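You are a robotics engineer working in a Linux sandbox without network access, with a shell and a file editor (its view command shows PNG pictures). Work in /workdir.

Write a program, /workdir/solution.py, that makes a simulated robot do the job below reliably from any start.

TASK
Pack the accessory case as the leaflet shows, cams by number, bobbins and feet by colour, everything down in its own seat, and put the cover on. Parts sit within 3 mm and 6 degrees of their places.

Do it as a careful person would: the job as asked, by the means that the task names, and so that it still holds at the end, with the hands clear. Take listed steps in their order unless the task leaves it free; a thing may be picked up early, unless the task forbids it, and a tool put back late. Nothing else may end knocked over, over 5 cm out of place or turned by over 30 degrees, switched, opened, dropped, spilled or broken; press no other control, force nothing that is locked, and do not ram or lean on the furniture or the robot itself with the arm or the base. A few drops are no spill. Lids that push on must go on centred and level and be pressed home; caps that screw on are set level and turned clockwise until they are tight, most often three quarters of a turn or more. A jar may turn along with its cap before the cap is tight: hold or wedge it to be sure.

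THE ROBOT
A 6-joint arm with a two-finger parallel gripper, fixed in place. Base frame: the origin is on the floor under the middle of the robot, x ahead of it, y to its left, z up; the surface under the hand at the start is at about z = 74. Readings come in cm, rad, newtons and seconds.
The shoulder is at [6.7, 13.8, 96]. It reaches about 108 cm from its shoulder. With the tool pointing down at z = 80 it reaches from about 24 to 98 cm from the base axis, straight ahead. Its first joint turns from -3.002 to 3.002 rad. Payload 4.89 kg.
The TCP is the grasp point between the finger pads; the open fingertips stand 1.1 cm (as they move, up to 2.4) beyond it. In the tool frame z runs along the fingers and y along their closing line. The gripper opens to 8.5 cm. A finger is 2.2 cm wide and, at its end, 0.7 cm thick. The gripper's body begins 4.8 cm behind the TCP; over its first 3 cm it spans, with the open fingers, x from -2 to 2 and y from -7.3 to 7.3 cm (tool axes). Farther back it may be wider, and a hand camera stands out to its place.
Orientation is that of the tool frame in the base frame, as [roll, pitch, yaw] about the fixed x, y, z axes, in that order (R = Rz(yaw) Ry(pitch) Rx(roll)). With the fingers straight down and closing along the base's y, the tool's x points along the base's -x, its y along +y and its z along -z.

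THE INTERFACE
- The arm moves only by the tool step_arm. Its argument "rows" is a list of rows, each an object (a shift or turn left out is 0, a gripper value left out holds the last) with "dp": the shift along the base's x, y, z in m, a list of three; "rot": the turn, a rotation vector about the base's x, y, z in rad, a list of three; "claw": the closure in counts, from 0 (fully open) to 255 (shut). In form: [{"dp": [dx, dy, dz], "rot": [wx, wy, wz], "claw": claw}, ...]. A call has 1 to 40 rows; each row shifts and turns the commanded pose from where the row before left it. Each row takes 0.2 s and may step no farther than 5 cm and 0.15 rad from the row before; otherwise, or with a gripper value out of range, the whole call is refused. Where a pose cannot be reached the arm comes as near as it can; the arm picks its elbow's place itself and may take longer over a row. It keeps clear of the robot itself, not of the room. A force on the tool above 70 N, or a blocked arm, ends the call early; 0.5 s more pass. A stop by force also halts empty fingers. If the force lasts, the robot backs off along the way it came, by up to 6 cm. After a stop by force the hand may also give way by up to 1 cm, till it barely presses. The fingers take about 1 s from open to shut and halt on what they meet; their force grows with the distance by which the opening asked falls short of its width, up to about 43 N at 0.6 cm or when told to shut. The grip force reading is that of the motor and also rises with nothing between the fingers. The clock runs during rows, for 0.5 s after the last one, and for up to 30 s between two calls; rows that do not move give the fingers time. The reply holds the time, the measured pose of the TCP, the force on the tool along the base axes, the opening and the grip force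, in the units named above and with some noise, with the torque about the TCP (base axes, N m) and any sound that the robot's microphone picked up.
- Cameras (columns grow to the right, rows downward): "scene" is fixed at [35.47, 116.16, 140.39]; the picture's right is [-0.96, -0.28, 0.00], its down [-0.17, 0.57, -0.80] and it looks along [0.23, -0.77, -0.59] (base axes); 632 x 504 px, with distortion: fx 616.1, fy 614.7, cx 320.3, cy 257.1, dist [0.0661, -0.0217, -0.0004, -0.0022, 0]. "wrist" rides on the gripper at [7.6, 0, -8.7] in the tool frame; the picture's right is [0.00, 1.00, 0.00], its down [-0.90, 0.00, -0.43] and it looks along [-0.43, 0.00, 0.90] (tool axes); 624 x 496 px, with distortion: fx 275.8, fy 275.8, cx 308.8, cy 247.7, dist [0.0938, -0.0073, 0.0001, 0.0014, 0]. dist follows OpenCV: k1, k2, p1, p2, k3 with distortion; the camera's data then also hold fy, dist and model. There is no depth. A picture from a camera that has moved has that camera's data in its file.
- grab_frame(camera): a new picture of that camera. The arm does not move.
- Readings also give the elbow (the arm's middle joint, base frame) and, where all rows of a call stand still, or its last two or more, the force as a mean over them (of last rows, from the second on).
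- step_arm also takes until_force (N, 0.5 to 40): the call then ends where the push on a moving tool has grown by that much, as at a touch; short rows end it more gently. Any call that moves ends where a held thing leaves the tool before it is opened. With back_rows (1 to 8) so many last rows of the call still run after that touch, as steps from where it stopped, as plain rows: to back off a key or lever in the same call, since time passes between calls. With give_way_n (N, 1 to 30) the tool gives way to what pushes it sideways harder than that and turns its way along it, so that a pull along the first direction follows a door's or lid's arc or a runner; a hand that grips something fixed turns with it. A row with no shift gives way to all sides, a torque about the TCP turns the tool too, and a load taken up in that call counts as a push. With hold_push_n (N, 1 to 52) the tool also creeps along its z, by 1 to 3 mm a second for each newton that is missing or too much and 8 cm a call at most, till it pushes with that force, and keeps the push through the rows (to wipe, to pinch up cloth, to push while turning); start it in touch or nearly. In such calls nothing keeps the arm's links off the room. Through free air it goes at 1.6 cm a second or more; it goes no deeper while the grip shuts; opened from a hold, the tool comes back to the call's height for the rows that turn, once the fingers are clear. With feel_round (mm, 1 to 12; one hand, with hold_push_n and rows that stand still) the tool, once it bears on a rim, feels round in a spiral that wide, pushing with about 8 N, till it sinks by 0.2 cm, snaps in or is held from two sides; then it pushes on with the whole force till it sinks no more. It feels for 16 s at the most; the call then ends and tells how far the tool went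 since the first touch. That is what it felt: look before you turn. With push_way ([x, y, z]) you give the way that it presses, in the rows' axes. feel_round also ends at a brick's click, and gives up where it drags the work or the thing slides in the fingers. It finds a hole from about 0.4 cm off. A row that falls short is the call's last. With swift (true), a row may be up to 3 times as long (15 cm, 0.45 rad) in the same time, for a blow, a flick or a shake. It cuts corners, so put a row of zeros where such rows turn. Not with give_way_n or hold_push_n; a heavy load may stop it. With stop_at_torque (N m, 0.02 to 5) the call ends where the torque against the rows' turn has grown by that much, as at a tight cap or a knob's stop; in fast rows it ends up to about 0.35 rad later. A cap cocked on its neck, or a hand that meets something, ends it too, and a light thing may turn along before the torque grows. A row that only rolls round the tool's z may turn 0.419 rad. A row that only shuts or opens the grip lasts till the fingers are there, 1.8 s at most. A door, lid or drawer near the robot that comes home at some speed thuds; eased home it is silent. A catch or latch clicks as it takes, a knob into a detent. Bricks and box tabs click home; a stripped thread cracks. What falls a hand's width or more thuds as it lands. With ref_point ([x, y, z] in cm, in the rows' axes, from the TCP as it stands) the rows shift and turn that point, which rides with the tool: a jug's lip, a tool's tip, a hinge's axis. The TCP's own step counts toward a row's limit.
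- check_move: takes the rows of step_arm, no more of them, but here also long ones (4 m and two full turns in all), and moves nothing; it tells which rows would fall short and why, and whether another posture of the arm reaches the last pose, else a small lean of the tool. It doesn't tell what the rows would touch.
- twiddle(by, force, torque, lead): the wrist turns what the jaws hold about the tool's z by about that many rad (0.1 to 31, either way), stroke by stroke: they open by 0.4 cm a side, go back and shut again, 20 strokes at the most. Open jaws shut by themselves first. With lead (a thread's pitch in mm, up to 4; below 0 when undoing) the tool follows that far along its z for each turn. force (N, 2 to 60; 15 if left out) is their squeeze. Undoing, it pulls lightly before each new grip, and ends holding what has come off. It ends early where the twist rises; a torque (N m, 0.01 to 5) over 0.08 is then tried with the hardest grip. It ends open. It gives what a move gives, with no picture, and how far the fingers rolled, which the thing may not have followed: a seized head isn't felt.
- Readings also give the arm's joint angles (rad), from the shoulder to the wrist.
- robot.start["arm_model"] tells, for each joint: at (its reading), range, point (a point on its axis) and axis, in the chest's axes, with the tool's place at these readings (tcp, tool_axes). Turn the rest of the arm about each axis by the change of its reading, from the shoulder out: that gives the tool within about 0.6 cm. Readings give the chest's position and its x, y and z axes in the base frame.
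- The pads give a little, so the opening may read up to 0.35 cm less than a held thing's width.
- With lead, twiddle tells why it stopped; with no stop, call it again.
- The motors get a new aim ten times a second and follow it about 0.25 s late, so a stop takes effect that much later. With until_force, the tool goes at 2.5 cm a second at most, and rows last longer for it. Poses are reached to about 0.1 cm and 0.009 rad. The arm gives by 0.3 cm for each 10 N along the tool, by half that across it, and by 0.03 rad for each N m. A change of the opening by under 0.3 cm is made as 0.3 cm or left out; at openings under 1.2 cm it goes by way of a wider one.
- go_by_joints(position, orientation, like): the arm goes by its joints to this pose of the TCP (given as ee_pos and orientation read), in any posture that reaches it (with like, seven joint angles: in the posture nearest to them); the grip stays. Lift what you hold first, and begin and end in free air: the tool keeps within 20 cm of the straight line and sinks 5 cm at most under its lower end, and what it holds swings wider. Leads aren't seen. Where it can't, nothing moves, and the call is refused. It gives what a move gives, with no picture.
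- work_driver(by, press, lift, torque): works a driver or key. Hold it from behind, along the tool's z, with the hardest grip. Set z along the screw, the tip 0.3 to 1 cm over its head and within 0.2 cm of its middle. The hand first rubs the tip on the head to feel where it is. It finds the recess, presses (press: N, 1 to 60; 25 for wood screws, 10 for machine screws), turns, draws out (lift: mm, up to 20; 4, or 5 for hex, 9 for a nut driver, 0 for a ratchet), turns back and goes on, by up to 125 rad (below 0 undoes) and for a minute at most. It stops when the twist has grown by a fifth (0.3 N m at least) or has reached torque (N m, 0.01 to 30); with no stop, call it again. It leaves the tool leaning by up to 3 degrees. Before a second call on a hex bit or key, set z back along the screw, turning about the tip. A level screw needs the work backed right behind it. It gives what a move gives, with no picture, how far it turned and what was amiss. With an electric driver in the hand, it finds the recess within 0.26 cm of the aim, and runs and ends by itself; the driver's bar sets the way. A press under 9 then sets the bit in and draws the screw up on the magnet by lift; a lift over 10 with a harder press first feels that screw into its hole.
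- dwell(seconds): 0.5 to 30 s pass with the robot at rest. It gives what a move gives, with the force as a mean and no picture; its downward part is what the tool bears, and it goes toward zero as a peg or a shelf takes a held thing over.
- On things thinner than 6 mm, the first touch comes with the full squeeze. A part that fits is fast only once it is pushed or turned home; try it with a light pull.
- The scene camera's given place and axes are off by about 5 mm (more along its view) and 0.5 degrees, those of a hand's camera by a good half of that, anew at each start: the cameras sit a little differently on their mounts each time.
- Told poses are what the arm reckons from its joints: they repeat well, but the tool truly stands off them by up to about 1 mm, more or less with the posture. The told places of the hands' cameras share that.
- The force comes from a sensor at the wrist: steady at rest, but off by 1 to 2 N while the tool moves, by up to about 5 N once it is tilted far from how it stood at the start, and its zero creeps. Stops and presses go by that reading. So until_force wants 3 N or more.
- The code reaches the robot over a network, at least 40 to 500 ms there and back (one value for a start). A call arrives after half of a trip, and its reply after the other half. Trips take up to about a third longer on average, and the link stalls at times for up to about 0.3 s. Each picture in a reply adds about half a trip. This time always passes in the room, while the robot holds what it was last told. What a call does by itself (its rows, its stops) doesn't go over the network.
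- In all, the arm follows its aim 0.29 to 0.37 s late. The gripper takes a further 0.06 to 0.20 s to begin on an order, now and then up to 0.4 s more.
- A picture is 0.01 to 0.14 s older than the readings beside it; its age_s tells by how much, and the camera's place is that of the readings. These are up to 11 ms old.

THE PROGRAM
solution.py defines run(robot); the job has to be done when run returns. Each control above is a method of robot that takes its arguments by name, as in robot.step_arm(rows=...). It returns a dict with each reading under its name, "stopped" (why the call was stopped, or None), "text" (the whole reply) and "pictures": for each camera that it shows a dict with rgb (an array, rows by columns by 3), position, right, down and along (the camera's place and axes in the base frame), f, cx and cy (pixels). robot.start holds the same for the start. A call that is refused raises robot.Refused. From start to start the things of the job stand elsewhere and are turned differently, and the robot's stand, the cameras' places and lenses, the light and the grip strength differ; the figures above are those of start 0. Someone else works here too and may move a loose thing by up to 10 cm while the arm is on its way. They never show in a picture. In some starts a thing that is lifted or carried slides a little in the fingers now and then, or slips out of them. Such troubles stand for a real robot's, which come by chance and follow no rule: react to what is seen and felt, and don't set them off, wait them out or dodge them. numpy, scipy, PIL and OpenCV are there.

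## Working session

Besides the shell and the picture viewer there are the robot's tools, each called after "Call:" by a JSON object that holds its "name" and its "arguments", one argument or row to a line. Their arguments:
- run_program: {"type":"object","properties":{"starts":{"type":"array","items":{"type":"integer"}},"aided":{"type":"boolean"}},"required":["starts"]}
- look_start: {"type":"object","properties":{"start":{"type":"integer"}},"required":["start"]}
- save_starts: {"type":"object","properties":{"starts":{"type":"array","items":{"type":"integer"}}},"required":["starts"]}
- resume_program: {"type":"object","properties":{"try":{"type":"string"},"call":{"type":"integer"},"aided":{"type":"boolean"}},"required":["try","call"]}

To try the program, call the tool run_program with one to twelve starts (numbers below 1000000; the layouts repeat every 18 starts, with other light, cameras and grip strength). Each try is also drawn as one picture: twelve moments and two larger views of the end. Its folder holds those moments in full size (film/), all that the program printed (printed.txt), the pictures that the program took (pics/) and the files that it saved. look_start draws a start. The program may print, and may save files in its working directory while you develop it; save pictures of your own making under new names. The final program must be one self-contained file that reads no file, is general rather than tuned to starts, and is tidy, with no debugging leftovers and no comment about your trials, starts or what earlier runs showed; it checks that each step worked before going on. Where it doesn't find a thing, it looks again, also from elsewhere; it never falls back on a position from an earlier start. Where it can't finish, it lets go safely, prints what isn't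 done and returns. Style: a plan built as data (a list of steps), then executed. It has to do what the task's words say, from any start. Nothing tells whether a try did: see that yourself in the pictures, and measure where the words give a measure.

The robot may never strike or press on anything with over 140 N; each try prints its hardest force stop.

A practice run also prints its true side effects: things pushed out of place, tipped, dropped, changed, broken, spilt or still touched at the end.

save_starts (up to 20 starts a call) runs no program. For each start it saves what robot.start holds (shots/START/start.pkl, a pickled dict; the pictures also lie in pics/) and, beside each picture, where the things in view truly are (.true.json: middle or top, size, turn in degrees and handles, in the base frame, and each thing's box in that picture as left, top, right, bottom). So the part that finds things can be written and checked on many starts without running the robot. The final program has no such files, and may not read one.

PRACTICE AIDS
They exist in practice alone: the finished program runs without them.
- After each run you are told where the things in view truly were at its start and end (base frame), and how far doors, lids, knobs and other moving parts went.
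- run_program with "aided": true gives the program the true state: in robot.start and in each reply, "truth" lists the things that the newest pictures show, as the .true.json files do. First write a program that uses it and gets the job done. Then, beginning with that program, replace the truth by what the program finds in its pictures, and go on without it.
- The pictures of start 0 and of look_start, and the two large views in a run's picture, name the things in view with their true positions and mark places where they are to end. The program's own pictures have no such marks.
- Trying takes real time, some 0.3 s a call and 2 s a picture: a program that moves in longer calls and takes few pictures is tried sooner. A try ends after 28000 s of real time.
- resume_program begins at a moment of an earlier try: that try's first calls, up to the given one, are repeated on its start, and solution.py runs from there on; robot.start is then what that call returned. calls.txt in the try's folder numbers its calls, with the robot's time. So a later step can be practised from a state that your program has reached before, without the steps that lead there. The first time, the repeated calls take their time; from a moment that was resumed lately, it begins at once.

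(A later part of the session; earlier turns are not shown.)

```bash
cd /workdir && cat src/p6_finder.py
```

```text
# --------------------------------------------------------------------------------- finding things

def likeness(seen, paint, hue=0.17, light=0.4):
    """How well tones suit a paint that may lie in shade or be paled by glare (0 to 1)."""
    own = tones(PAINTS[paint])
    share = np.clip(seen[..., :2] @ own[:2] / (own[:2] @ own[:2] + 1e-3), 0.65, 1.1)
    brighter = (seen[..., 2] - own[2]) / 0.6
    gleam = light * (1.3 if paint in GLEAMING else 0.5)
    return np.exp(-0.5 * (norm(seen[..., :2] - share[..., None] * own[:2]) / hue) ** 2
                  - 0.5 * ((brighter - np.clip(brighter, -light, gleam)) / 0.3) ** 2)


def about_middle(kind, T, x):
    """The pose T, shifted by x[:3] and turned by x[3:6] about the thing's middle."""
    middle = carry(T, kind.shape.middle)
    return pose(middle + x[:3], turn(x[3:6])) @ shifted(T, -middle)


class Finder:
    """Finds the things in pictures of the hand camera."""

    SURE, FAIR, LIKELY = 0.5, 0.42, 0.33
    SEEN, BLANK = 0.4, 0.025

    def __init__(self, world):
        self.world = world
        self.balance = np.ones(3)

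    def set_balance(self, views):
        """Take the colour cast from the tray's plate."""
        bare = carry(self.world.pose("tray"), corners(np.arange(-10, 10, 0.5), (-2.0, 1.7, 5.8), (0,)))
        seen = np.vstack([view.sample(view.pixels(bare[view.sees(bare)])) for view in views])
        self.balance = np.array(PAINTS["plate"]) / np.median(seen, 0)

    def study(self, view):
        """Note the picture's tones under even light, and how unlike the floor around it each pixel is."""
        if view.tones is not None:
            return
        seen = tones(view.rgb * self.balance)
        size = seen.shape[1::-1]
        small = cv2.resize(seen, None, fx=0.25, fy=0.25, interpolation=cv2.INTER_AREA)
        mat = view.area(self.world.pose("board"), 15.0, 39.5, (0,))
        board = view.area(self.world.pose("board"), 15.6, 40.1, (-BOARD_HEIGHT, 0))
        plate, inner = (view.area(self.world.pose("tray"), a, a - 4, (0,)) for a in (10.7, 10.2))
        floors = (("wood", ~mat), ("mat", board & ~inner), ("plate", plate))
        distance, light = np.full(seen.shape[:2], 9, np.float32), np.zeros(seen.shape[:2], np.float32)
        for paint, mask in floors:
            own = tones(PAINTS[paint])
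            floor, scale = np.zeros_like(small) + own, np.array([0.1, 0.1, 0.5])
            inside = cv2.resize(mask.astype(np.float32), small.shape[1::-1], interpolation=cv2.INTER_AREA)
            for _ in range(3):
                weight = (inside * np.exp(-0.5 * norm((small - floor) / scale) ** 2))[..., None].astype(np.float32)
                floor = ((cv2.GaussianBlur(weight * small, (0, 0), 4) + 1e-3 * own)
                         / (cv2.GaussianBlur(weight, (0, 0), 4)[..., None] + 1e-3))
                scale = np.array([0.06, 0.06, 0.2])
            floor = cv2.resize(floor, size)
            off = seen - floor
            here = np.hypot(norm(off[..., :2]) / 0.11, off[..., 2] / np.where(off[..., 2] < 0, 0.42, 0.25))
            distance[mask] = np.minimum(distance, here)[mask]
            light[mask] = np.clip(floor[..., 2] - own[2], -0.45, 0.2)[mask]
        view.tones = seen - light[..., None] * Z.astype(np.float32)
        view.unusual = distance ** 4 / (distance ** 4 + 1)
        rim = board & ~mat
        view.unusual[rim] *= 1 - 0.7 * likeness(view.tones[rim], "wood", 0.2, 1.2)

    def known_paints(self, view, name):
        """For each paint, the pixels that show a known thing of it, other than the one named; None is any paint."""
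        masks = defaultdict(lambda: np.zeros(view.rgb.shape[:2], np.uint8))
        for value, solid in zip((1, 0), TRAY_BASE.solids):
            view.shade(masks[None], carry(self.world.pose("tray"), solid.points), value)
        for shape, T in self.world.others(name, "board", "leaflet", "cover") + [(hand_shape(view.gap, False), view.tool)]:
            for solid in shape.solids:
                if solid.paint not in ("plate", "case"):
                    view.shade(masks[solid.paint], carry(T, solid.skin), 1)
        for skin, _, _ in (self.world.skins[tall] for tall in ("leaflet", "cover") if tall in self.world.skins):
            view.shade(masks[None], skin[skin[:, 2] > self.world.pose("board")[2, 3] + 2.5], 1)
            for paint in ("grey", "case"):
                view.shade(masks[paint], skin, 1)
        return {paint: cv2.dilate(mask, np.ones((7, 7))) > 0 for paint, mask in masks.items()}

    def study_for(self, kind, view):
        """Note which pixels are free to show the kind, and which are strange: unlike the floor and the known things."""
        self.study(view)
        if view.studied_for == (kind, self.world.changes):
            return
        masks = self.known_paints(view, kind.name)
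        view.studied_for, view.free, view.strange = (kind, self.world.changes), ~masks.pop(None), view.unusual.copy()
        for known, mask in masks.items():
            seen = view.tones[mask & view.free]
            like = np.max([likeness(seen, paint, 0.22, 0.8) for paint in kind.shape.paints], 0)
            view.strange[mask & view.free] *= 1 - np.minimum(1, 1.4 * likeness(seen, known, 0.22, 1.5) / (like + 0.02)) ** 2

    def evidence(self, kind, view):
        """For each of the kind's paints: up to 1 where a pixel shows it, down to -1 where it shows an unlike floor."""
        self.study_for(kind, view)
        maps, empty = [], 1 - 0.6 * view.unusual - 0.4 * view.strange
        for paint in kind.shape.paints:
            like = likeness(view.tones, paint, 0.22, 0.8)
            maps.append(view.free * (view.strange * (1.2 * like - 0.2) - empty * (1 - 0.85 * like ** 2)))
        return np.stack(maps, -1).astype(np.float32)

    def new_edges(self, kind, view):
        """Above zero near the edges on the tray that no known thing accounts for; colours tell little there."""
        slope = np.hypot(*(norm(np.gradient(view.rgb, axis=axis)) for axis in (0, 1))) / (norm(view.rgb) + 30)
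        new = view.area(self.world.pose("tray"), 10.6, 6.6, (0, 2)).astype(np.float32)
        for shape, T in self.world.others(kind.name, "board", *FURNITURE):
            u, v = view.edges(shape, T)[1].round().astype(int).T
            new[v, u] = 0
        return cv2.GaussianBlur(cv2.erode(new, np.ones((5, 5))) * (4 * clarity(slope) - 0.8), (0, 0), 1.5)

    def spots(self, kind, evidence):
        """Places where the kind's colours show, the strongest first; a colour that the floor has counts little."""
        found, board = [], self.world.pose("board")
        for view, maps in evidence.items():
            size = 0.45 * kind.shape.radius * view.focal[0] / (view.camera[2, 3] - board[2, 3])
            shown = np.atleast_3d(cv2.GaussianBlur(np.maximum(maps, 0), (0, 0), size))
            against = np.atleast_3d(cv2.blur(np.maximum(-maps, 0), (int(8 * size),) * 2))
            weights = list(kind.shape.paints.values()) * (against + 0.1) ** 2
            strength = np.exp(np.average(np.log(shown + 0.005), -1, weights))
            peaks = (strength == ndimage.maximum_filter(strength, 15)) & (strength > 0.025)
            for v, u in np.argwhere(peaks):
                ray = view.ray((u, v))
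                for lift in (TRAY_HEIGHT + 0.5, 0):
                    reach = (board[2, 3] + lift + 0.7 * kind.shape.middle[2] - view.camera[2, 3]) / min(ray[2], -0.01)
                    spot = view.camera[:3, 3] + reach * ray
                    if self.world.over_tray(spot, 0):
                        break
                x, y, _ = carry(inv(board), spot)
                if reach < 55 and -50 < x < 32 and abs(y) < 60:
                    found.append((strength[v, u], spot))
        return [spot for _, spot in sorted(found, key=lambda item: -item[0])]

    def witnesses(self, kind, views, point):
        """The pictures that show a place best."""
        around = point + 0.6 * kind.shape.radius * np.array([X, -X, Y, -Y, 0 * Z, 0.5 * Z])
        others = self.world.standing(kind.name)
        worth = [view.sees(around, others).mean() ** 3 * 30 / norm(point - view.camera[:3, 3]) for view in views]
        return [views[k] for k in np.argsort(worth)[::-1][:3] if worth[k] > 0.3 * max(worth) > 0.02]

    def attitudes(self, kind, anyhow):
        """Poses with the middle over the origin: at rest on the floor or, with anyhow, turned every way."""
        if anyhow:
            k = np.arange(60)
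            height = 1 - (k + 0.5) / 30
            downs = np.c_[np.sqrt(1 - height ** 2) * np.cos(2.4 * k), np.sqrt(1 - height ** 2) * np.sin(2.4 * k), height]
            if kind.round:
                downs = [(0, np.sin(a), -np.cos(a)) for a in np.arange(0, 3.0 if kind.flip is None else 1.6, 0.26)]
        for rest in kind.rests(downs if anyhow else kind.downs):
            count = 1 if kind.round and abs(rest[2, 2]) > 0.99 else 16 if anyhow else 24
            for yaw in np.arange(count) * 2 * np.pi / count:
                yield pose(R=turn(Z * yaw)) @ rest

    def levels(self, kind, point, radius):
        """The heights at which the kind can rest about a point."""
        levels = self.world.floors(point, radius)
        return levels + [self.world.pose("board")[2, 3] + kind.stand] * (kind.stand > 0)

    def guesses(self, kind, evidence, views, spot, anyhow):
        """The poses near a spot whose outlines cover the kind's colours best."""
        shape, half = kind.shape, 22
        cell = shape.radius / (half - 2)
        steps = np.arange(-19, 20) * 1.5 * cell
        levels = self.levels(kind, spot, 3)
        on_tray = len(views) > 1 and self.world.over_tray(spot, 1)
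        if anyhow or on_tray:
            levels = min(levels) + np.arange(0, 3.7, 0.3)
        places = corners(spot[0] + steps, spot[1] + steps, levels)
        frames = []
        for view in views:
            along = unit(spot - view.camera[:3, 3])
            right = unit(np.cross(view.camera[:3, 1], along))
            back = inv(pose(view.camera[:3, 3], np.c_[right, np.cross(along, right), along]))
            depth = norm(spot - view.camera[:3, 3])
            across = np.arange(-3 * half, 3 * half + 1) * cell
            uv = view.pixels(carry(inv(back), np.stack(np.broadcast_arrays(across, across[:, None], depth), -1)))
            maps = np.dstack([evidence[view]] + ([self.new_edges(kind, view)] if on_tray else []))
            patch = view.sample(uv, maps) * view.inside(uv)[..., None]
            frames.append((patch.astype(np.float32), back, depth / cell))

        def flat(points, back, focal):
            points = carry(back, points)
            return points[:, :2] / points[:, 2:] * focal

        found, lookups, colours = [], {}, list(shape.paints)
        for attitude in self.attitudes(kind, anyhow):
            height = round(carry(attitude, shape.middle)[2], 1)
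            T, total = shifted(attitude, spot - Z * height), 0
            for k, (patch, back, focal) in enumerate(frames):
                look = np.zeros((2 * half + 1, 2 * half + 1, len(colours)), np.float32)
                for solid in sorted(shape.solids, key=lambda solid: -carry(back @ T, solid.middle)[2]):
                    fill(look, flat(solid.points, back @ T, focal) + half,
                         [float(paint == solid.paint) for paint in colours])
                if on_tray:
                    look = np.dstack([look, cv2.morphologyEx(look.max(-1), cv2.MORPH_GRADIENT, np.ones((3, 3)))])
                if (k, height) not in lookups:
                    at = np.clip(flat(places + Z * height, back, focal).round() + 2 * half, 0, 4 * half).astype(int)
                    lookups[k, height] = at[:, 1] * (4 * half + 1) + at[:, 0]
                total = total + cv2.matchTemplate(patch, look, cv2.TM_CCORR).ravel()[lookups[k, height]]
            found.append((total.max(), shifted(attitude, places[total.argmax()])))
        best = []
        for worth, T in sorted(found, key=lambda item: -item[0]):
            if worth <= 0 and not on_tray or len(best) == (8 if anyhow else 5):
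                break
            if all(kind.difference(T, other)[1] > 0.45 for other in best):
                best.append(T)
        return best

    def fit(self, kind, views, T, spread, reaches):
        sightings = [Sighting(view, kind.shape, lambda x, view=view: (view.camera, about_middle(kind, T, x)),
                              self.world.screens(kind.name)) for view in views]
        x, share, count = fit_edges(sightings, spread, reaches)
        return about_middle(kind, T, x), share * min(1, count / (25 * len(views)))

    def outline(self, kind, view, T):
        """A picture of the thing at this pose that holds the numbers of its paints, from 1."""
        self.study(view)
        label = np.zeros(view.rgb.shape[:2], np.uint8)
        for solid in sorted(kind.shape.solids, key=lambda solid: -norm(carry(T, solid.middle) - view.camera[:3, 3])):
            view.shade(label, carry(T, solid.points), list(kind.shape.paints).index(solid.paint) + 1)
        return label

    def contrast(self, kind, views, T):
        """How much more unlike the floor the pictures are inside the thing's outline than just outside it."""
        marks = []
        for view in views:
            self.study_for(kind, view)
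            label, free = self.outline(kind, view, T), view.free
            inside = np.minimum(label, 1)
            around = (cv2.dilate(inside, np.ones((13, 13))) - cv2.dilate(inside, np.ones((5, 5)))) > 0
            if (inside * free).sum() > 10 and around.any():
                floor = np.median(view.tones[around], 0)
                telling = np.array([0] + [1.1 - likeness(floor, paint, 0.22, 0.8) for paint in kind.shape.paints])
                marks.append(np.average(view.strange, weights=telling[label] * free)
                             - (view.strange * free)[around].mean())
        return max(0.0, np.mean(marks)) if marks else 0.0

    def colour(self, kind, views, T):
        """How well the colours inside the thing's outline suit its paints (0 to 1)."""
        marks = []
        for view in views:
            label = self.outline(kind, view, T)
            for solid in hand_shape(view.gap, False).solids:
                view.shade(label, carry(view.tool, solid.points), 0)
            mark = count = 0
            for k, paint in enumerate(kind.shape.paints):
                seen = view.tones[cv2.erode((label == k + 1).astype(np.uint8), np.ones((3, 3))) > 0]
                if len(seen) > 8:
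                    lit = seen[np.argsort(seen[:, 2])[len(seen) * 4 // 10:len(seen) * 9 // 10]].mean(0)
                    mark, count = mark + len(seen) ** 0.5 * likeness(lit, paint), count + len(seen) ** 0.5
            if count:
                marks.append(mark / count)
        return (max(marks) + np.mean(marks)) / 2 if marks else 0.0

    def read_numeral(self, kind, views, T):
        """The pose turned so that the number is where the pictures show it, or on the back of a blank face."""
        x, y, z = kind.numeral
        readings = []
        for face in (T, T @ half_turn(X, kind.shape.middle)):
            rings = np.array([carry(face, circle(0, 0, z, np.hypot(x, y) + 0.1 * k, 72)) for k in range(-2, 3)])
            inks, least = [np.zeros(72)], self.BLANK + 0.005 * face[2, 2]
            for view in views:
                if unit(view.camera[:3, 3] - face[:3, 3]) @ face[:3, 2] > 0.3:
                    seen = view.sees(rings.reshape(-1, 3), self.world.screens(kind.name)).reshape(5, 72)
                    light = np.log(view.sample(view.pixels(rings))[..., 1] + 12)
                    ink = abs(light - ndimage.median_filter(light, (1, 23), mode="wrap")) - 0.05
                    inks.append(ndimage.gaussian_filter1d((seen * ink.clip(0, 0.5)).mean(0), 3, mode="wrap"))
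                    least *= not seen.all()
            if np.max(inks) > self.BLANK:
                face = face @ pose(R=turn(Z * ((np.sum(inks, 0).argmax() + 0.5) * np.pi / 36 - np.arctan2(y, x))))
            readings.append((max(least, np.max(inks)), face))
        return max(readings, key=lambda reading: reading[0])[1]

    def window_suits(self, kind, views, T):
        """False where the pictures show a foot's sole with a window that it should not have, or without its own."""
        marks = []
        for view in views:
            eye = carry(inv(T), view.camera[:3, 3])
            points = corners((-0.33, 0.33), (-1.28, -0.78, -0.25), (0.26 if eye[2] > 0 else -0.01,))
            if abs(unit(eye)[2]) > 0.35 and (view.sees(carry(T, points)) & ~kind.shape.hides(points, eye, -0.01)).all():
                seen = view.sample(view.pixels(carry(T, points)), view.tones).reshape(2, 3, 3)
                marks.append(norm(seen[:, 1] - (seen[:, 0] + seen[:, 2]) / 2).mean())
        return not marks or (np.mean(marks) > 0.07) == kind.window

    def agreement(self, kind, views, T, share):
        """How well a pose agrees with the pictures (0 to 1), given the share of its edges that they show."""
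        on_tray = self.world.over_tray(carry(T, kind.shape.middle), 0.5)
        colour = self.colour(kind, views, T)
        score = (share * colour * (share if on_tray else self.contrast(kind, views, T))) ** 0.5 * share ** 0.25
        return score * (1 if on_tray or kind.window is None or self.window_suits(kind, views, T) else 0.5)

    def track(self, kind, views, T, reaches=(6, 4, 3, 2, 1.5), yaw=0.15):
        """Fit a pose that is nearly right, at the same height. Returns it and the share of its edges that show."""
        return self.fit(kind, views, T, [0.3, 0.3, FIXED, FIXED, FIXED, yaw], reaches)

    def gauge(self, kind, views, T):
        """As track, but the height and the tilt are measured too."""
        return self.fit(kind, views, T, [0.3, 0.3, 0.3, 0.2, 0.2, 0.15], (4, 3, 3, 2, 1.5))

    def shows_through(self, kind, views, T):
        """The share of the tray's edges behind a thing at this pose that the pictures show all the same."""
        tray, marks = self.world.pose("tray"), []
        for view in views:
            points, uv, normals = view.edges(TRAY, tray, self.world.standing(kind.name))
            behind = kind.shape.hides(carry(inv(T) @ tray, points), carry(inv(T), view.camera[:3, 3]), -0.12)
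            miss, clear = view.nearest_edges(uv[behind], normals[behind], 1.5)
            marks += list(clear * np.exp(-(miss / 1.3) ** 2))
        return np.mean(marks) if marks else 0.4

    def verify(self, kind, views, T):
        """The pose of a part that should be at T on the tray, measured anew; None if the pictures do not show it."""
        level, share = self.track(kind, views, T, (3, 2, 1.5))
        if len(views) > 1:
            tilted, better = self.gauge(kind, views, T)
            if better > share + 0.06:
                level, share = tilted, better - 0.06
        return level if share - 0.4 * self.shows_through(kind, views, level) > 0.25 else None

    def refine(self, kind, views, T, anyhow=False):
        """Fit a rough pose to the pictures. Returns it and its agreement."""
        anyhow |= len(views) > 1 and self.world.over_tray(carry(T, kind.shape.middle), 0)
        tilt = 0.3 if anyhow else FIXED
        T, share = self.fit(kind, views, T, [0.5, 0.5, 0.4 if len(views) > 1 else FIXED, tilt, tilt, 0.3], (5, 4, 3, 2))
        if kind.numeral:
            T = self.read_numeral(kind, views, T)
        bottom = carry(T, kind.shape.vertices)[:, 2].min()
        levels = self.levels(kind, carry(T, kind.shape.middle), 1)
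        level = min(levels, key=lambda level: abs(level - bottom))
        resting = abs(level - bottom) < 0.3 and not anyhow
        T = shifted(T, Z * (level - bottom) * resting)
        T, share = self.fit(kind, views, T, [0.3, 0.3, FIXED if resting else 0.2, tilt, tilt, 0.2], (3, 2, 1.5))
        sunk = min(levels) - carry(T, kind.shape.vertices)[:, 2].min()
        return T, self.agreement(kind, views, T, share) * (1 if resting else np.interp(sunk, (0.3, 1.2), (0.9, 0.6)))

    def polish(self, kind, views, T, score):
        """Fit anew from poses round about T, and keep what agrees best."""
        for step in np.random.default_rng(0).normal(0, 0.22, (14, 6)):
            T, score = max((T, score), self.refine(kind, views, about_middle(kind, T, step), True), key=agreement_of)
        return T, score

    def findings(self, kind, views, near, anyhow):
        """The likeliest places, or those near a point, each with the best pose there and its agreement."""
        evidence = {view: self.evidence(kind, view) for view in views}
        spots, tried = self.spots(kind, evidence), []
        if near is not None:
            spots = [spot for spot in spots if norm((spot - near)[:2]) < 4] + [near]
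        for spot in spots:
            if len(tried) < (4 if anyhow else 10) and all(norm(spot - other) > kind.shape.radius for other in tried):
                tried.append(spot)
                witnesses = self.witnesses(kind, views, spot)
                guesses = self.guesses(kind, evidence, witnesses, spot, anyhow) if witnesses else []
                if guesses:
                    yield max((self.refine(kind, witnesses, T, anyhow) for T in guesses), key=agreement_of)

    def search(self, kind, views, near=None, anyhow=False):
        """The kind's likeliest pose in the pictures, and how well it agrees with them."""
        best = (None, 0.0)
        for number, found in enumerate(self.findings(kind, views, near, anyhow)):
            best = max(best, found, key=agreement_of)
            if best[1] > self.SURE and number > 0:
                break
        return best

    def leads(self, kind, views):
        """The places that are worth a closer look, the best first; the one with the strongest colours always is."""
        found = [(max(score, 0.21 * (number == 0)), carry(T, kind.shape.middle))
                 for number, (T, score) in enumerate(self.findings(kind, views, None, False))]
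        return [point for score, point in sorted(found, key=lambda item: -item[0])[:3] if score > 0.2]

    def is_bare(self, views, points):
        """Whether the picture that shows some points of the floor best shows nothing but floor there."""
        views = [view for view in views if view.sees(points, self.world.others("board")).all()]
        if not views:
            return False
        view = min(views, key=lambda view: norm(points[0] - view.camera[:3, 3]))
        self.study(view)
        return (view.sample(view.pixels(points), view.unusual) > 0.5).sum() < 2
```

```bash
cd /workdir && cat dev.py t_plan.py && cat tail_log.py tail_d.py tail_a.py && ls runs/ | tail -30 && grep -n "white foot" runs/026_start183/trace.txt | head -80
```

```text
import sys,time,pickle,glob
sys.path.insert(0,'/workdir')
for _f in sorted(glob.glob('/workdir/src/p*.py')): exec(compile(open(_f).read(),_f,'exec'))
import lib,truth
np.set_printoptions(precision=2,suppress=True,linewidth=170)
def told(c): 
    U,_,Vt=np.linalg.svd(np.c_[c['right'],c['down'],c['along']]); return pose(c['position'],U@Vt)
def grid_of(s):
    g=np.array([t['centre'] for t in truth.things(s%18) if t['name'] in('stitch cam','wound bobbin')]); return (g.min(0)+g.max(0))/2
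def show(v,items=(),at=None,size=None,f=3,col=(255,0,255),gain=None):
    im=np.clip(v.rgb*(gain or 150/np.percentile(v.rgb,90)),0,255).astype(np.uint8); im=cv2.resize(im,None,fx=f,fy=f,interpolation=cv2.INTER_CUBIC)
    for shape,T in items:
        _,uv,n=v.edges(shape,T)
        for p in uv: cv2.circle(im,tuple(np.round((p+.5)*f-.5).astype(int)),1 if f>2 else 0,col,-1)
    if size:
        c=(v.pixels(np.array(at))+.5)*f; im=cv2.getRectSubPix(im,(size,size),tuple(map(float,c)))
    return np.ascontiguousarray(im[::-1,::-1])
def logged(path):
    told_mount,log,t0,t1=pickle.load(open(path,'rb'))
    vs=[]
    for e in log:
        v=View(e[0]); v.attach(v.camera@inv(told_mount),e[1],told_mount); v.tag=e[3] if len(e)>3 else None; v.read=e[2]; vs.append(v)
    return told_mount,vs,t0,t1
def fit_dims(build,P,views,T,free_pose,D=None,fit_cam=False,reaches=(3,2,2,1.5,1.5,1.5),arm=0.0,fixed=()):
    """dims P (dict), pose twist, camera correction, per-view shift"""
    keys=[k for k in P if k not in fixed]; nk=len(keys); nv=len(views)
    x=np.r_[[P[k] for k in keys],np.zeros(12+3*nv)]; x0=x.copy()
    sp=np.r_[np.full(nk,.3),np.where(free_pose,1.,1e-6),np.r_[[.4]*3,[.01]*3] if fit_cam else np.full(6,1e-6),np.full(3*nv,max(arm,1e-6))]
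    cams=[v.camera.copy() for v in views]
    def rel(x,i): return inv(pose(x[nk+12+3*i:nk+15+3*i])@cams[i]@twist(x[nk+6:nk+12]))@T@twist(x[nk:nk+6])
    def allpts(shape,eye):
        h=shape.hides; shape.hides=lambda p,e,g:np.zeros(len(p),bool); r=shape.edges(eye); shape.hides=h; return r
    for reach in reaches:
        mk=lambda x:build({**P,**dict(zip(keys,x[:nk]))})
        S=mk(x); Ss=[mk(x+1e-4*np.eye(len(x))[j]) for j in range(nk)]
        J=[];M=[];W=[]
        for i,v in enumerate(views):
            H=rel(x,i); eye=inv(H)[:3,3]; p,t=allpts(S,eye)
            ok=~S.hides(p,eye,-.012)&v.sees(carry(v.camera@H,p))
            uv=v.lens(carry(H,p[ok])); al=v.lens(carry(H,p[ok]+.05*t[ok]))-uv; n=unit(al)[:,::-1]*(1,-1)
            m,c=v.nearest_edges(uv,n,reach); Ji=np.zeros((len(uv),len(x)))
            for j in range(len(x)):
                if j<nk:
                    q=allpts(Ss[j],eye)[0]
                    if len(q)!=len(p): continue
                    u2=v.lens(carry(H,q[ok]))
                else: u2=v.lens(carry(rel(x+1e-4*np.eye(len(x))[j],i),p[ok]))
                Ji[:,j]=((u2-uv)*n).sum(1)/1e-4
            J.append(Ji);M.append(m);W.append(c)
        J=np.vstack(J);M=np.concatenate(M);W=np.concatenate(W);d=np.zeros(len(x))
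        for _ in range(6):
            w=W/(1+((M-J@d)/(.4*reach))**2)**2
            d=np.linalg.solve(J.T*w@J+np.diag(sp**-2),J.T*w@M-(x-x0)/sp**2)
        x=x+d; r=M-J@d
    print('n',len(r),'med',np.median(abs(r)).round(3),'share',(W*np.exp(-(r/1.3)**2)).mean().round(3))
    return {**P,**{k:round(float(a),3) for k,a in zip(keys,x[:nk])}},T@twist(x[nk:nk+6]),x[nk+6:nk+12],x[nk+12:].reshape(-1,3)

def calibrated(path,s):
    M,vs,t0,t1=logged(path); g=grid_of(s)
    T=pose(g+(0,23.5,.6),turn(-Z*np.pi/2))
    x,sh,n=fit_edges([Sighting(v,TRAY,lambda x,v=v:(v.camera@twist(x[6:]),T@twist(x))) for v in vs[6:11]],[1,1,.5,1e-6,1e-6,.1,.4,.4,.4,.01,.01,.01],[8,6,4,3,2,2,1.5])
    T=T@twist(x)
    for v in vs: v.attach(v.tool,v.gap,M@twist(x[6:]))
    return T,vs,t0+t1
GRID={'cam 1':(6.5,0),'cam 2':(0,7),'cam 3':(0,-7),'cam 4':(-6.5,0),'cam 5':(6.5,7),'black bobbin':(-6.5,-7),'pink bobbin':(-6.5,7),'teal bobbin':(6.5,-7),'orange bobbin':(0,0)}
NAMES={'zigzag foot':'grey foot','roller foot':'brass foot','glide foot':'white foot','race brush':'brush','waxed thread reel':'reel','oiler':'oiler','needle tube':'needle tube','accessory case cover':'cover'}
def true_places(s):
    g=grid_of(s); out={k:dict(centre=g+(*v,0),yaw=-90,tilt=0) for k,v in GRID.items()}
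    for t in truth.things(s%18):
        if t['name'] in NAMES: out[NAMES[t['name']]]=t
    return out
def staged(path,s):
    T,vs,tr=calibrated(path,s); g=grid_of(s); off=T[:3,3]-g-(0,23.5,.6)
    w=World(None); w.put('tray',TRAY,T); B=T@pose((0,5.5,-1.6),turn(Z*np.pi/2)); w.put('board',BOARD,B)
    for name,(shape,at) in FURNITURE.items(): w.put(name,shape,B@pose((*at,-1.2)))
    w.put('cover',KINDS['cover'].shape,T@pose((-26.5,7,-1.6)))
    f=Finder(w); f.set_balance(vs[6:11])
    return f,w,vs,off

import json,os
def shape_of(n): return STAND if 'stand' in n else TRAY if n=='tray' else BOARD if n=='board' else FURNITURE[n][0] if n in FURNITURE else KINDS[n].shape
class Run:
    """pictures and world states of a logged run"""
    def __init__(s,name):
        s.dir=[d for d in sorted(glob.glob('/workdir/runs/*')) if os.path.basename(d).startswith(name)][0]
        s.log={e['n']:e for e in pickle.load(open(s.dir+'/log.pkl','rb'))}
        files=sorted(glob.glob(s.dir+'/pics/*_wrist.png'),key=lambda f:int(os.path.basename(f).split('_')[0]))
        s.files=dict(zip(s.log,files[len(files)-len(s.log):]))
    def view(s,n):
        e=s.log[n]; j=json.load(open(s.files[n][:-3]+'json')); j=j.get('camera',j) if isinstance(j.get('camera'),dict) else j
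        j['rgb']=cv2.imread(s.files[n])[:,:,::-1]
        v=View(j); v.attach(e['tool'],e['gap'],e['mount']); return v
    def at(s,n):
        e=s.log[n]; w=World(None)
        for k,T in e['things'].items(): w.put(k,shape_of(k),T)
        for k,(shape,at) in FURNITURE.items():
            if 'board' in w.things: w.put(k,shape,w.pose('board')@pose((*at,-BOARD_HEIGHT)))
        f=Finder(w); f.balance=e['balance']
        return s.view(n),w,f,e
def tile(ims,cols=None):
    cols=cols or len(ims); h=max(i.shape[0] for i in ims); w=max(i.shape[1] for i in ims)
    out=np.zeros((h*-(-len(ims)//cols),w*cols,3),np.uint8)
    for k,i in enumerate(ims): out[k//cols*h:k//cols*h+i.shape[0],k%cols*w:k%cols*w+i.shape[1]]=i if i.ndim==3 else i[...,None]
    return out
exec(open('/workdir/dev.py').read())
import sys,types
def world_of(s):
    st=pickle.load(open(f'shots/{s}/start.pkl','rb')); arm=Arm(types.SimpleNamespace(start=st)); w=World(arm)
    g=grid_of(s); T=pose(g+(0,23.5,.6),turn(-Z*np.pi/2)); w.put('tray',TRAY,T)
    B=T@pose((0,5.5,-1.6),turn(Z*np.pi/2)); w.put('board',BOARD,B)
    for name,(shape,at) in FURNITURE.items(): w.put(name,shape,B@pose((*at,-1.2)))
    tp=true_places(s)
    C=T@pose((-26.5,7,-1.6))
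    if s==2: C=pose((65.5,59,75.2))
    w.put('cover',KINDS['cover'].shape,C)
    for n,t in tp.items():
        if n=='cover': continue
        k=KINDS[n]; down=k.downs[0]
        if t['tilt']>45:
            down=k.downs[1] if 'foot' not in n or t['tilt']<95 else k.downs[2]
        P=pose(R=turn(Z*np.radians(t['yaw'])))@k.rests([down])[0]; c=np.array(t['centre'])
        w.put(n,k.shape,shifted(P,c-carry(P,k.shape.middle)))
    return w
def spots_of(w,k):
    me=types.SimpleNamespace(world=w,load=None,finder=types.SimpleNamespace(is_bare=lambda *a:True),overview=None)
    return Scout.free_spots(me,k)
def settle(k,goal):
    """where it comes to rest"""
    if k.rights_itself(goal):
        tw=min(k.twins(goal),key=lambda T:-T[2,2]); R=turn(swing(tw[:3,2],Z))@tw[:3,:3]
    else:
        if k.round:
            a=angle_between(goal[2,:3],Z); d=min((np.array(d,float) for d in k.downs),key=lambda d:abs(angle_between(d,-Z)-a))
            b=angle_between(d,-Z); R=turn(unit(np.cross(Z,goal[:3,2]))*(b-a))@goal[:3,:3]
        else:
            tw,d=min(((tw,np.array(d,float)) for tw in k.twins(goal) for d in k.downs),key=lambda p:angle_between(-p[0][2,:3],p[1]))
            R=turn(swing(tw[:3,:3]@d,-Z))@tw[:3,:3]
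    return shifted(k.grounded(R),np.r_[carry(goal,k.shape.middle)[:2],carry(goal,k.shape.vertices)[:,2].min()])
def chain(w,p,n,always=False):
    k=KINDS[n]
    for stage in range(6):
        t=time.time()
        try: tr=p.plan_cover(k.seat,'tray') if n=='cover' else p.plan(k,spots_of(w,k),False)
        except Trouble as e: print('   ',n,'FAIL',e,'%.1fs'%(time.time()-t)); break
        a=w.pose(n)@tr.approach; goal=w.pose(tr.onto)@tr.goal; b=goal@inv(tr.hold)
        la,lb=[np.degrees(angle_between(x[:3,2],-Z)) for x in (a,b)]
        ra=w.clearance(hand_shape(tr.opening),a); rb=w.clearance(hand_shape(tr.grip.width+.55),b,(n,)); t=time.time()-t
        if always or la>1 or lb>1 or ra<.2 or rb<.14 or tr.onto!='tray' or t>2.5:
            print('    %-13s %-5s %s tilt %3.0f>%3.0f lean %2.0f/%2.0f room %.2f/%.2f open +%.2f yaw %4.0f/%4.0f'%(n,tr.onto,'R' if tr.grip.rough else ' ',np.degrees(k.tilt(w.pose(n))),np.degrees(k.tilt(goal)),la,lb,ra,rb,tr.opening-tr.grip.width,np.degrees(heading(a)),np.degrees(heading(b))),carry(tr.hold,tr.grip.point),'w%.1f %.1fs'%(tr.grip.width,t))
        w.put(n,k.shape,goal if tr.onto=='tray' else settle(k,goal))
        if tr.onto=='tray': break
if __name__=='__main__':
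  for s in map(int,sys.argv[1:]):
    w=world_of(s); p=Planner(w); print('layout',s)
    for n,k in KINDS.items(): chain(w,p,n)


# DEV
import pickle, time, traceback
np.set_printoptions(precision=2, suppress=True, linewidth=200)
LOG, CALLS, WATCHDOG = [], [], 2300
_print, OUT = print, []
def print(*a):
    OUT.append(' '.join(map(str, a)))
    if OUT[-1][:1] not in ' #': _print(OUT[-1][-900:])
class Spy:
    def __init__(s, robot):
        s.r = robot; s.start = robot.start; s.Refused = robot.Refused; s.n = 0; s.pics = 0; s.t = 0; s.truth = []
    def __getattr__(s, name):
        f = getattr(s.r, name)
        def g(**kw):
            r = f(**kw); s.n += 1
            if name == 'grab_frame': s.pics += 1; s.truth = r.get('truth') or []; return r
            s.t = r['time']
            if s.t > WATCHDOG: raise RuntimeError('watchdog')
            m = ' '.join(map(str, ('      call', s.n, len(kw.get('rows', ())), {k: v for k, v in kw.items() if k != 'rows'}, 't%.0f' % r['time'], np.array(r['ee_pos']), 'F', np.array(r['contact_force']), 'M', np.array(r['wrist_torque']), 'gap', r['finger_gap'], r['gripper_force'], r['stopped'], r.get('sound', ''))))
            CALLS.append(m)
            if r.get('stopped') and 'until_force' not in kw or r.get('sound'): print(m)
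            return r
        return g
def trace(cls, name, show):
    f = getattr(cls, name)
    def g(self, *a, **k):
        t = time.process_time(); r = f(self, *a, **k); m = show(self, a, r)
        if m: print('   ', name, m, '[%d %.1fs]' % (SPY.n, time.process_time() - t))
        return r
    setattr(cls, name, g)
def before(cls, name, show):
    f = getattr(cls, name)
    def g(self, *a, **k):
        print(show(self, a)); return f(self, *a, **k)
    setattr(cls, name, g)
def ps(k, T): return '%s yaw %.1f tilt %.0f' % (carry(T, k.shape.middle), np.degrees(heading(T)), np.degrees(np.arccos(np.clip(T[2, 2], -1, 1))))
_look = Scout.look
def look(self):
    v = _look(self)
    LOG.append(dict(n=SPY.n, tool=v.tool, gap=v.gap, mount=self.mount, load=None if self.load is None else self.load[1], things={k: T for k, (_, T) in self.world.things.items()}, balance=self.finder.balance, doubts=dict(self.doubts), truth=SPY.truth))
    return v
Scout.look = look
for _n in ('pack', 'check_parts', 'close'): before(Packer, _n, lambda s, a, _n=_n: '# %s %s t%.0f [%d]' % (_n, ' '.join(a), SPY.t, SPY.n))
trace(Finder, 'search', lambda s, a, r: '%s %.2f %s %s' % (a[0].name, r[1], '' if r[0] is None else ps(a[0], r[0]), 'anyhow' if len(a) > 3 else ''))
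trace(Finder, 'track', lambda s, a, r: '%s %.2f moved %s %.1f' % (a[0].name, r[1], (r[0] - a[2])[:2, 3], np.degrees(rotvec(inv(a[2]) @ r[0])[2])))
trace(Finder, 'gauge', lambda s, a, r: '%s %.2f off %s %s' % (a[0].name, r[1], (inv(s.world.pose('tray')) @ r[0] - a[0].seat)[:3, 3], np.degrees(rotvec(inv(s.world.pose('tray')) @ r[0]))))
trace(Scout, 'confirm', lambda s, a, r: (len(a[1]) == 1 or not r) and a[0].name in s.world.things and s.world.over_tray(s.world.pose(a[0].name)[:3, 3], 0) and '%s %s' % (a[0].name, r))
trace(Finder, 'shows_through', lambda s, a, r: '%.2f' % r)
TRUE = {'grey foot': 'zigzag foot', 'brass foot': 'roller foot', 'white foot': 'glide foot', 'brush': 'race brush', 'reel': 'waxed thread reel', 'oiler': 'oiler', 'needle tube': 'needle tube', 'cover': 'accessory case cover'}
def truly(name, near):
    label = TRUE.get(name, 'stitch cam' if 'cam' in name else 'wound bobbin')
    found = sorted([t for e in LOG[-2:] for t in e['truth'] if t['name'] == label], key=lambda t: norm(np.array(t['centre']) - near))
    return '' if not found else ' TRUE %s y%.0f t%.0f' % (found[0]['centre'], found[0]['yaw'], found[0]['tilt'])
trace(Scout, 'inspect', lambda s, a, r: '%s %s %s%s' % (a[0].name, a[1], r[1] > .33 and '%.2f %s' % (r[1], ps(a[0], r[0])), truly(a[0].name, r[0][:3, 3] if r[1] > .33 else a[1])))
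def _checked(s, a, r):
    return ' | '.join(n[:3] + n[-1] + truly(n, s.world.pose('tray')[:3, 3] + s.world.pose('tray')[:3, :3] @ KINDS[n].seat[:3, 3])[5:] for n in PARTS)
trace(Packer, 'check_parts', _checked)
trace(Scout, 'find_cover', lambda s, a, r: '%s' % (r and ps(KINDS['cover'], s.world.pose('cover'))))
for _n in ('plan', 'plan_cover'): trace(Planner, _n, lambda s, a, r: '%s onto %s%s open %.2f w %.1f grip %s lean %.0f/%.0f skew %.0f' % (r.kind.name, r.onto, ' ROUGH' * r.grip.rough, r.opening, r.grip.width, carry(r.hold, r.grip.point), *[np.degrees(angle_between((P @ inv(r.hold))[:3, 2], -Z)) for P in (s.world.pose(r.kind.name), s.world.pose(r.onto) @ r.goal)], np.degrees(norm(rotvec(r.approach @ r.hold)))))
trace(Arm, 'feel', lambda s, a, r: r and 'stop %.2f short, F %s M %s' % ((s.tool - a[0])[2, 3], np.array(s.reading['contact_force']), np.array(s.reading['wrist_torque'])))
trace(Packer, 'lower', lambda s, a, r: 'short %.2f miss %s F %s' % (r, (s.arm.tool - a[1])[:2, 3], np.array(s.arm.reading['contact_force'])))
trace(Arm, 'fingers', lambda s, a, r: s.reading['gripper_force'] > 5 and 'asked %.2f gap %.2f force %.0f F %s' % (a[0], s.gap, s.reading['gripper_force'], np.array(s.reading['contact_force'])))
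_fit, FITS = fit_edges, []
def fit_edges(sightings, spread, reaches, x=None):
    r = _fit(sightings, spread, reaches, x); FITS.append(r); del FITS[:-17]
    if len(spread) == 12: print('    calibration', r[0], '%.2f' % r[1])
    return r
def _held(s, a, r):
    if a[0].name == 'cover':
        x, share, n = max(FITS[-12:], key=lambda fit: fit[1] - 0.05 * norm(fit[0])); return '%.2f n%d %s' % (share, n, x.round(3))
    d, f = [max(F, key=lambda fit: fit[1] - 0.05 * norm(fit[0])) for F in (FITS[1:5], FITS[5:])]
    return '%s still %.2f n%d drop %.2f (%.2f) free %.2f %s' % ('SLID' if r else '', FITS[0][1], FITS[0][2], d[1], d[0][2], f[1], f[0][[2, 4]].round(3))
trace(Packer, 'follow_load', _held)
_big = fit_big
def fit_big(shape, T, views, others, **k):
    r = _big(shape, T, views, others, **k)
    if shape is TRAY or not k.get('near') or r[2] > 80 and r[1] < .4:
        print('    big', 'tray' if shape is TRAY else 'board' if shape is BOARD else 'cover', '%.2f n%d moved %s %.2f [%d]' % (r[1], r[2], (r[0] - T)[:3, 3], np.degrees(rotvec(inv(T) @ r[0])[2]), SPY.n))
    return r
def spied(robot, job):
    global SPY
    SPY = Spy(robot)
    try: job(SPY)
    except Exception: print(traceback.format_exc())
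    finally:
        pickle.dump(LOG, open('log.pkl', 'wb')); print('calls', SPY.n, 'pics', SPY.pics, 'cpu %.0f' % time.process_time())
        open('trace.txt', 'w').write('\n'.join(OUT) + '\n'); open('steps.txt', 'w').write('\n'.join(CALLS) + '\n')


# DEV: lets parts fall on purpose, to practise finding and taking them again
DROP = dict(left=None)
def _truth(robot):
    return getattr(robot, 'last_truth', None)
_insert, _follow = Packer.insert, Arm.follow
RNG = None
def insert(self, kind, transfer):
    global RNG, FALLS
    if RNG is None:
        RNG = np.random.default_rng(int(self.world.pose('tray')[0, 3] * 1000) + SEED)
        FALLS = list(RNG.choice(PARTS[:9], FALLS[0], replace=False)) + list(RNG.choice(PARTS[9:], FALLS[1], replace=False))
    if kind.name not in DROP and kind.name in FALLS:
        DROP[kind.name] = True
        DROP['left'] = (kind, RNG.uniform(*WHERE), transfer.grip)
    _insert(self, kind, transfer)
def follow(self, poses, **guards):
    if DROP['left'] is None or guards or len(poses) < 4: return _follow(self, poses, **guards)
    kind, share, grip = DROP['left']; DROP['left'] = None
    start = self.aim[:2, 3]; way = [norm(T[:2, 3] - start) for T in poses]
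    k = min(int(np.searchsorted(way, share * way[-1])), len(poses) - 1)
    rows = []
    for i, T in enumerate(poses[:k + 3]):
        rows.append({"dp": ((T[:3, 3] - self.aim[:3, 3]) / 100).tolist(), "rot": rotvec(T[:3, :3] @ self.aim[:3, :3].T).tolist()}); self.aim = T
        if i == k: rows[-1]['claw'] = int(255 * max(0, 1 - (grip.width + 1.0) / OPEN_GAP))
    for i in range(0, len(rows), 40): self.call(rows[i:i + 40])
    self.fingers(grip.width - grip.squeeze); self.aim = self.tool
    print('    DROPPED', kind.name, 'at', poses[k][:3, 3], '[%d]' % SPY.n)
    return 'the held thing left the tool'
Packer.insert, Arm.follow = insert, follow
_pack = Packer.pack
def pack(self, name):
    t = SPY.t
    try: _pack(self, name)
    finally: print('    took', name, '%.0f s' % (SPY.t - t))
Packer.pack = pack
for _s in PLAN:
    if _s.action.__name__ in ('g', 'pack') and _s.arguments: _s.action = pack
SEED, WHERE, FALLS = 1, (0.75, 1.0), (1, 3)
_run = run
def run(robot): spied(robot, _run)
020_start1
020_start4
020_start6
020_start8
021_start6
022_start6
023_start5
023_start9
024_start10
024_start11
024_start14
024_start15
024_start16
024_start3
025_start0
025_start11
025_start16
025_start2
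026_start180
026_start181
026_start182
026_start183
026_start184
026_start185
026_start186
026_start187
026_start188
026_start189
026_start190
026_start191
28:    search white foot 0.76 [62.03 44.96 75.26] yaw 57.6 tilt 0  [22 2.8s]
284:# pack white foot t1217 [486]
285:    plan white foot onto tray open 2.30 w 0.9 grip [0.   0.   1.58] lean 0/0 skew 0 [486 0.0s]
286:    track white foot 0.82 moved [-0.02  0.01] -0.3 [489 0.0s]
288:    track white foot 0.74 moved [-0.08 -0.07] -0.0 [493 0.0s]
290:    DROPPED white foot at [70.7 36.4 85.1] [496]
291:white foot: the held thing left the tool
292:    search white foot 0.29 [69.58 36.95 79.07] yaw -102.6 tilt 92  [503 1.2s]
293:    search white foot 0.39 [69.9  41.17 77.81] yaw -15.7 tilt 61 anyhow [503 4.0s]
294:    inspect white foot [66.95 40.02 76.26] 0.40 [69.61 41.15 77.8 ] yaw -23.2 tilt 64 TRUE [66.1, 32.7, 76.2] y0 t90 [503 6.4s]
295:    search white foot 0.46 [65.87 32.82 76.23] yaw -172.1 tilt 99  [511 0.7s]
296:    search white foot 0.69 [66.18 32.69 76.32] yaw 1.3 tilt 90 anyhow [511 1.3s]
297:    inspect white foot [66.08 32.75 76.54] 0.69 [66.18 32.69 76.32] yaw 1.3 tilt 90 TRUE [66.1, 32.7, 76.2] y0 t90 [511 2.1s]
298:    plan white foot onto board ROUGH open 3.85 w 2.5 grip [0.   0.   1.55] lean 0/0 skew 0 [511 3.4s]
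301:    search white foot 0.77 [84.98 -1.07 75.89] yaw 91.8 tilt 99  [528 0.8s]
302:    inspect white foot [84.94 -1.03 76.3 ] 0.86 [84.98 -1.07 75.89] yaw 91.8 tilt 99 TRUE [85.0, -1.0, 75.8] y91 t99 [528 0.9s]
303:    plan white foot onto board open 2.20 w 0.8 grip [0.3  0.   2.23] lean 9/0 skew 0 [528 0.4s]
304:    track white foot 0.82 moved [ 0.   -0.02] 0.1 [531 0.0s]
306:white foot: the hand met something on its way down
307:    search white foot 0.76 [84.95 -1.07 75.89] yaw 92.4 tilt 99  [539 0.7s]
308:    inspect white foot [84.97 -1.08 75.89] 0.85 [84.95 -1.07 75.89] yaw 92.4 tilt 99 TRUE [85.0, -1.0, 75.8] y91 t99 [539 0.9s]
309:    plan white foot onto board open 2.20 w 0.8 grip [-0.3   0.    2.23] lean 9/0 skew 0 [539 0.4s]
310:    track white foot 0.78 moved [0.03 0.07] 0.1 [542 0.0s]
312:white foot: the hand met something on its way down
313:    search white foot 0.76 [84.97 -1.06 75.89] yaw 92.1 tilt 99  [550 0.7s]
314:    inspect white foot [84.97 -1.   75.89] 0.85 [84.97 -1.06 75.89] yaw 92.1 tilt 99 TRUE [85.0, -1.0, 75.8] y91 t99 [550 0.9s]
315:    plan white foot onto board ROUGH open 2.26 w 0.9 grip [0.  0.  1.4] lean 17/0 skew 0 [550 0.4s]
317:white foot: the fingers did not get it
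318:    search white foot 0.56 [85.26 -0.84 75.89] yaw 94.0 tilt 99  [565 0.6s]
319:    inspect white foot [84.97 -1.06 75.89] 0.68 [85.23 -0.97 76.16] yaw 176.1 tilt 91 TRUE [85.2, -0.9, 76.1] y177 t91 [565 0.8s]
320:    plan white foot onto board ROUGH open 3.82 w 2.4 grip [0.   0.   1.59] lean 0/0 skew 0 [565 0.4s]
323:    search white foot 0.78 [86.75  4.82 75.89] yaw 91.7 tilt 99  [582 0.7s]
324:    inspect white foot [86.95  4.96 76.13] 0.88 [86.75  4.82 75.89] yaw 91.7 tilt 99 TRUE [86.7, 4.9, 75.8] y91 t99 [582 0.9s]
325:    plan white foot onto board open 2.20 w 0.8 grip [-0.3   0.    2.23] lean 9/0 skew 0 [582 0.6s]
326:    track white foot 0.77 moved [-0.01  0.03] 0.0 [585 0.0s]
328:    track white foot 0.73 moved [-0.09 -0.02] -0.0 [589 0.0s]
330:    search white foot 0.81 [84.6  -1.04 75.89] yaw 1.2 tilt 99  [600 0.7s]
331:    inspect white foot [84.94 -1.03 76.06] 0.91 [84.6  -1.04 75.89] yaw 1.2 tilt 99 TRUE [84.6, -1.0, 75.8] y1 t99 [600 0.9s]
332:    plan white foot onto board open 1.80 w 0.8 grip [-0.3   0.    2.23] lean 9/0 skew 0 [600 0.4s]
333:    track white foot 0.80 moved [0.03 0.02] 0.0 [603 0.0s]
335:    track white foot 0.68 moved [0.   0.07] -0.0 [607 0.0s]
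337:    search white foot 0.82 [84.99  5.02 75.89] yaw 18.9 tilt 99  [618 0.7s]
338:    inspect white foot [86.95  4.96 76.06] 0.92 [84.99  5.02 75.89] yaw 18.9 tilt 99 TRUE [85.0, 5.1, 75.8] y18 t99 [618 0.8s]
339:    plan white foot onto board open 2.20 w 0.8 grip [-0.3   0.    2.23] lean 9/0 skew 0 [618 0.4s]
340:    track white foot 0.79 moved [0.05 0.  ] 0.2 [621 0.0s]
342:    track white foot 0.75 moved [0.07 0.09] -0.0 [625 0.0s]
344:    search white foot 0.79 [84.58 -0.98 75.89] yaw 1.4 tilt 99  [636 0.8s]
345:    inspect white foot [84.94 -1.03 76.06] 0.89 [84.58 -0.98 75.89] yaw 1.4 tilt 99 TRUE [84.6, -0.9, 75.8] y1 t99 [636 1.0s]
346:    plan white foot onto board open 1.80 w 0.8 grip [-0.3   0.    2.23] lean 9/0 skew 0 [636 0.5s]
347:    track white foot 0.77 moved [0.01 0.03] -0.1 [639 0.0s]
349:    track white foot 0.74 moved [0.03 0.07] -0.0 [643 0.0s]
351:    search white foot 0.80 [86.74  4.96 75.89] yaw 1.2 tilt 99  [654 0.8s]
352:    inspect white foot [86.95  4.96 76.06] 0.89 [86.74  4.96 75.89] yaw 1.2 tilt 99 TRUE [86.7, 5.0, 75.8] y1 t99 [654 1.0s]
353:    plan white foot onto board open 2.20 w 0.8 grip [-0.3   0.    2.23] lean 9/0 skew 0 [654 0.5s]
354:    track white foot 0.81 moved [0.02 0.01] -0.0 [657 0.0s]
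356:    track white foot 0.64 moved [0.   0.07] -0.0 [661 0.0s]
358:    search white foot 0.80 [84.77 -1.15 75.89] yaw 0.7 tilt 99  [672 0.7s]
359:    inspect white foot [84.94 -1.03 76.06] 0.90 [84.77 -1.15 75.89] yaw 0.7 tilt 99 TRUE [84.7, -1.1, 75.8] y0 t99 [672 0.9s]
360:    plan white foot onto board open 1.80 w 0.8 grip [-0.3   0.    2.23] lean 9/0 skew 0 [672 0.4s]
361:    track white foot 0.79 moved [-0.    0.04] -0.1 [675 0.0s]
363:    track white foot 0.61 moved [-0.03  0.07] 0.0 [679 0.0s]
365:    search white foot 0.83 [86.84  5.04 75.89] yaw 0.3 tilt 99  [690 0.7s]
366:    inspect white foot [86.95  4.96 76.06] 0.93 [86.84  5.04 75.89] yaw 0.3 tilt 99 TRUE [86.8, 5.1, 75.8] y0 t99 [690 0.9s]
367:    plan white foot onto board open 2.20 w 0.8 grip [-0.3   0.    2.23] lean 9/0 skew 0 [690 0.5s]
368:    track white foot 0.83 moved [0.   0.03] 0.0 [693 0.0s]
370:    track white foot 0.65 moved [0.01 0.06] -0.0 [697 0.0s]
372:    search white foot 0.79 [84.76 -1.06 75.89] yaw 0.5 tilt 99  [708 0.7s]
373:    inspect white foot [84.94 -1.03 76.06] 0.88 [84.76 -1.06 75.89] yaw 0.5 tilt 99 TRUE [84.7, -1.0, 75.8] y0 t99 [708 0.9s]
374:    plan white foot onto board open 1.80 w 0.8 grip [-0.3   0.    2.23] lean 9/0 skew 0 [708 0.5s]
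375:    track white foot 0.82 moved [-0.02 -0.02] 0.0 [711 0.0s]
377:    track white foot 0.68 moved [0.01 0.07] -0.0 [715 0.0s]
379:    search white foot 0.81 [86.79  4.91 75.89] yaw 1.0 tilt 99  [728 0.7s]
380:    inspect white foot [86.95  4.96 76.06] 0.91 [86.79  4.91 75.89] yaw 1.0 tilt 99 TRUE [86.8, 5.0, 75.8] y1 t99 [728 0.9s]
381:    plan white foot onto board open 2.20 w 0.8 grip [-0.3   0.    2.23] lean 9/0 skew 0 [728 0.5s]
382:    track white foot 0.82 moved [0.   0.04] -0.0 [731 0.0s]
384:    track white foot 0.69 moved [-0.04  0.07] -0.0 [735 0.0s]
386:    search white foot 0.81 [84.77 -0.98 75.89] yaw 1.7 tilt 99  [746 0.8s]
387:    inspect white foot [84.94 -1.03 76.06] 0.91 [84.77 -0.98 75.89] yaw 1.7 tilt 99 TRUE [84.7, -0.9, 75.8] y1 t99 [746 1.0s]
388:    took white foot 657 s
389:Could not pack the white foot: it would not go to its seat
```

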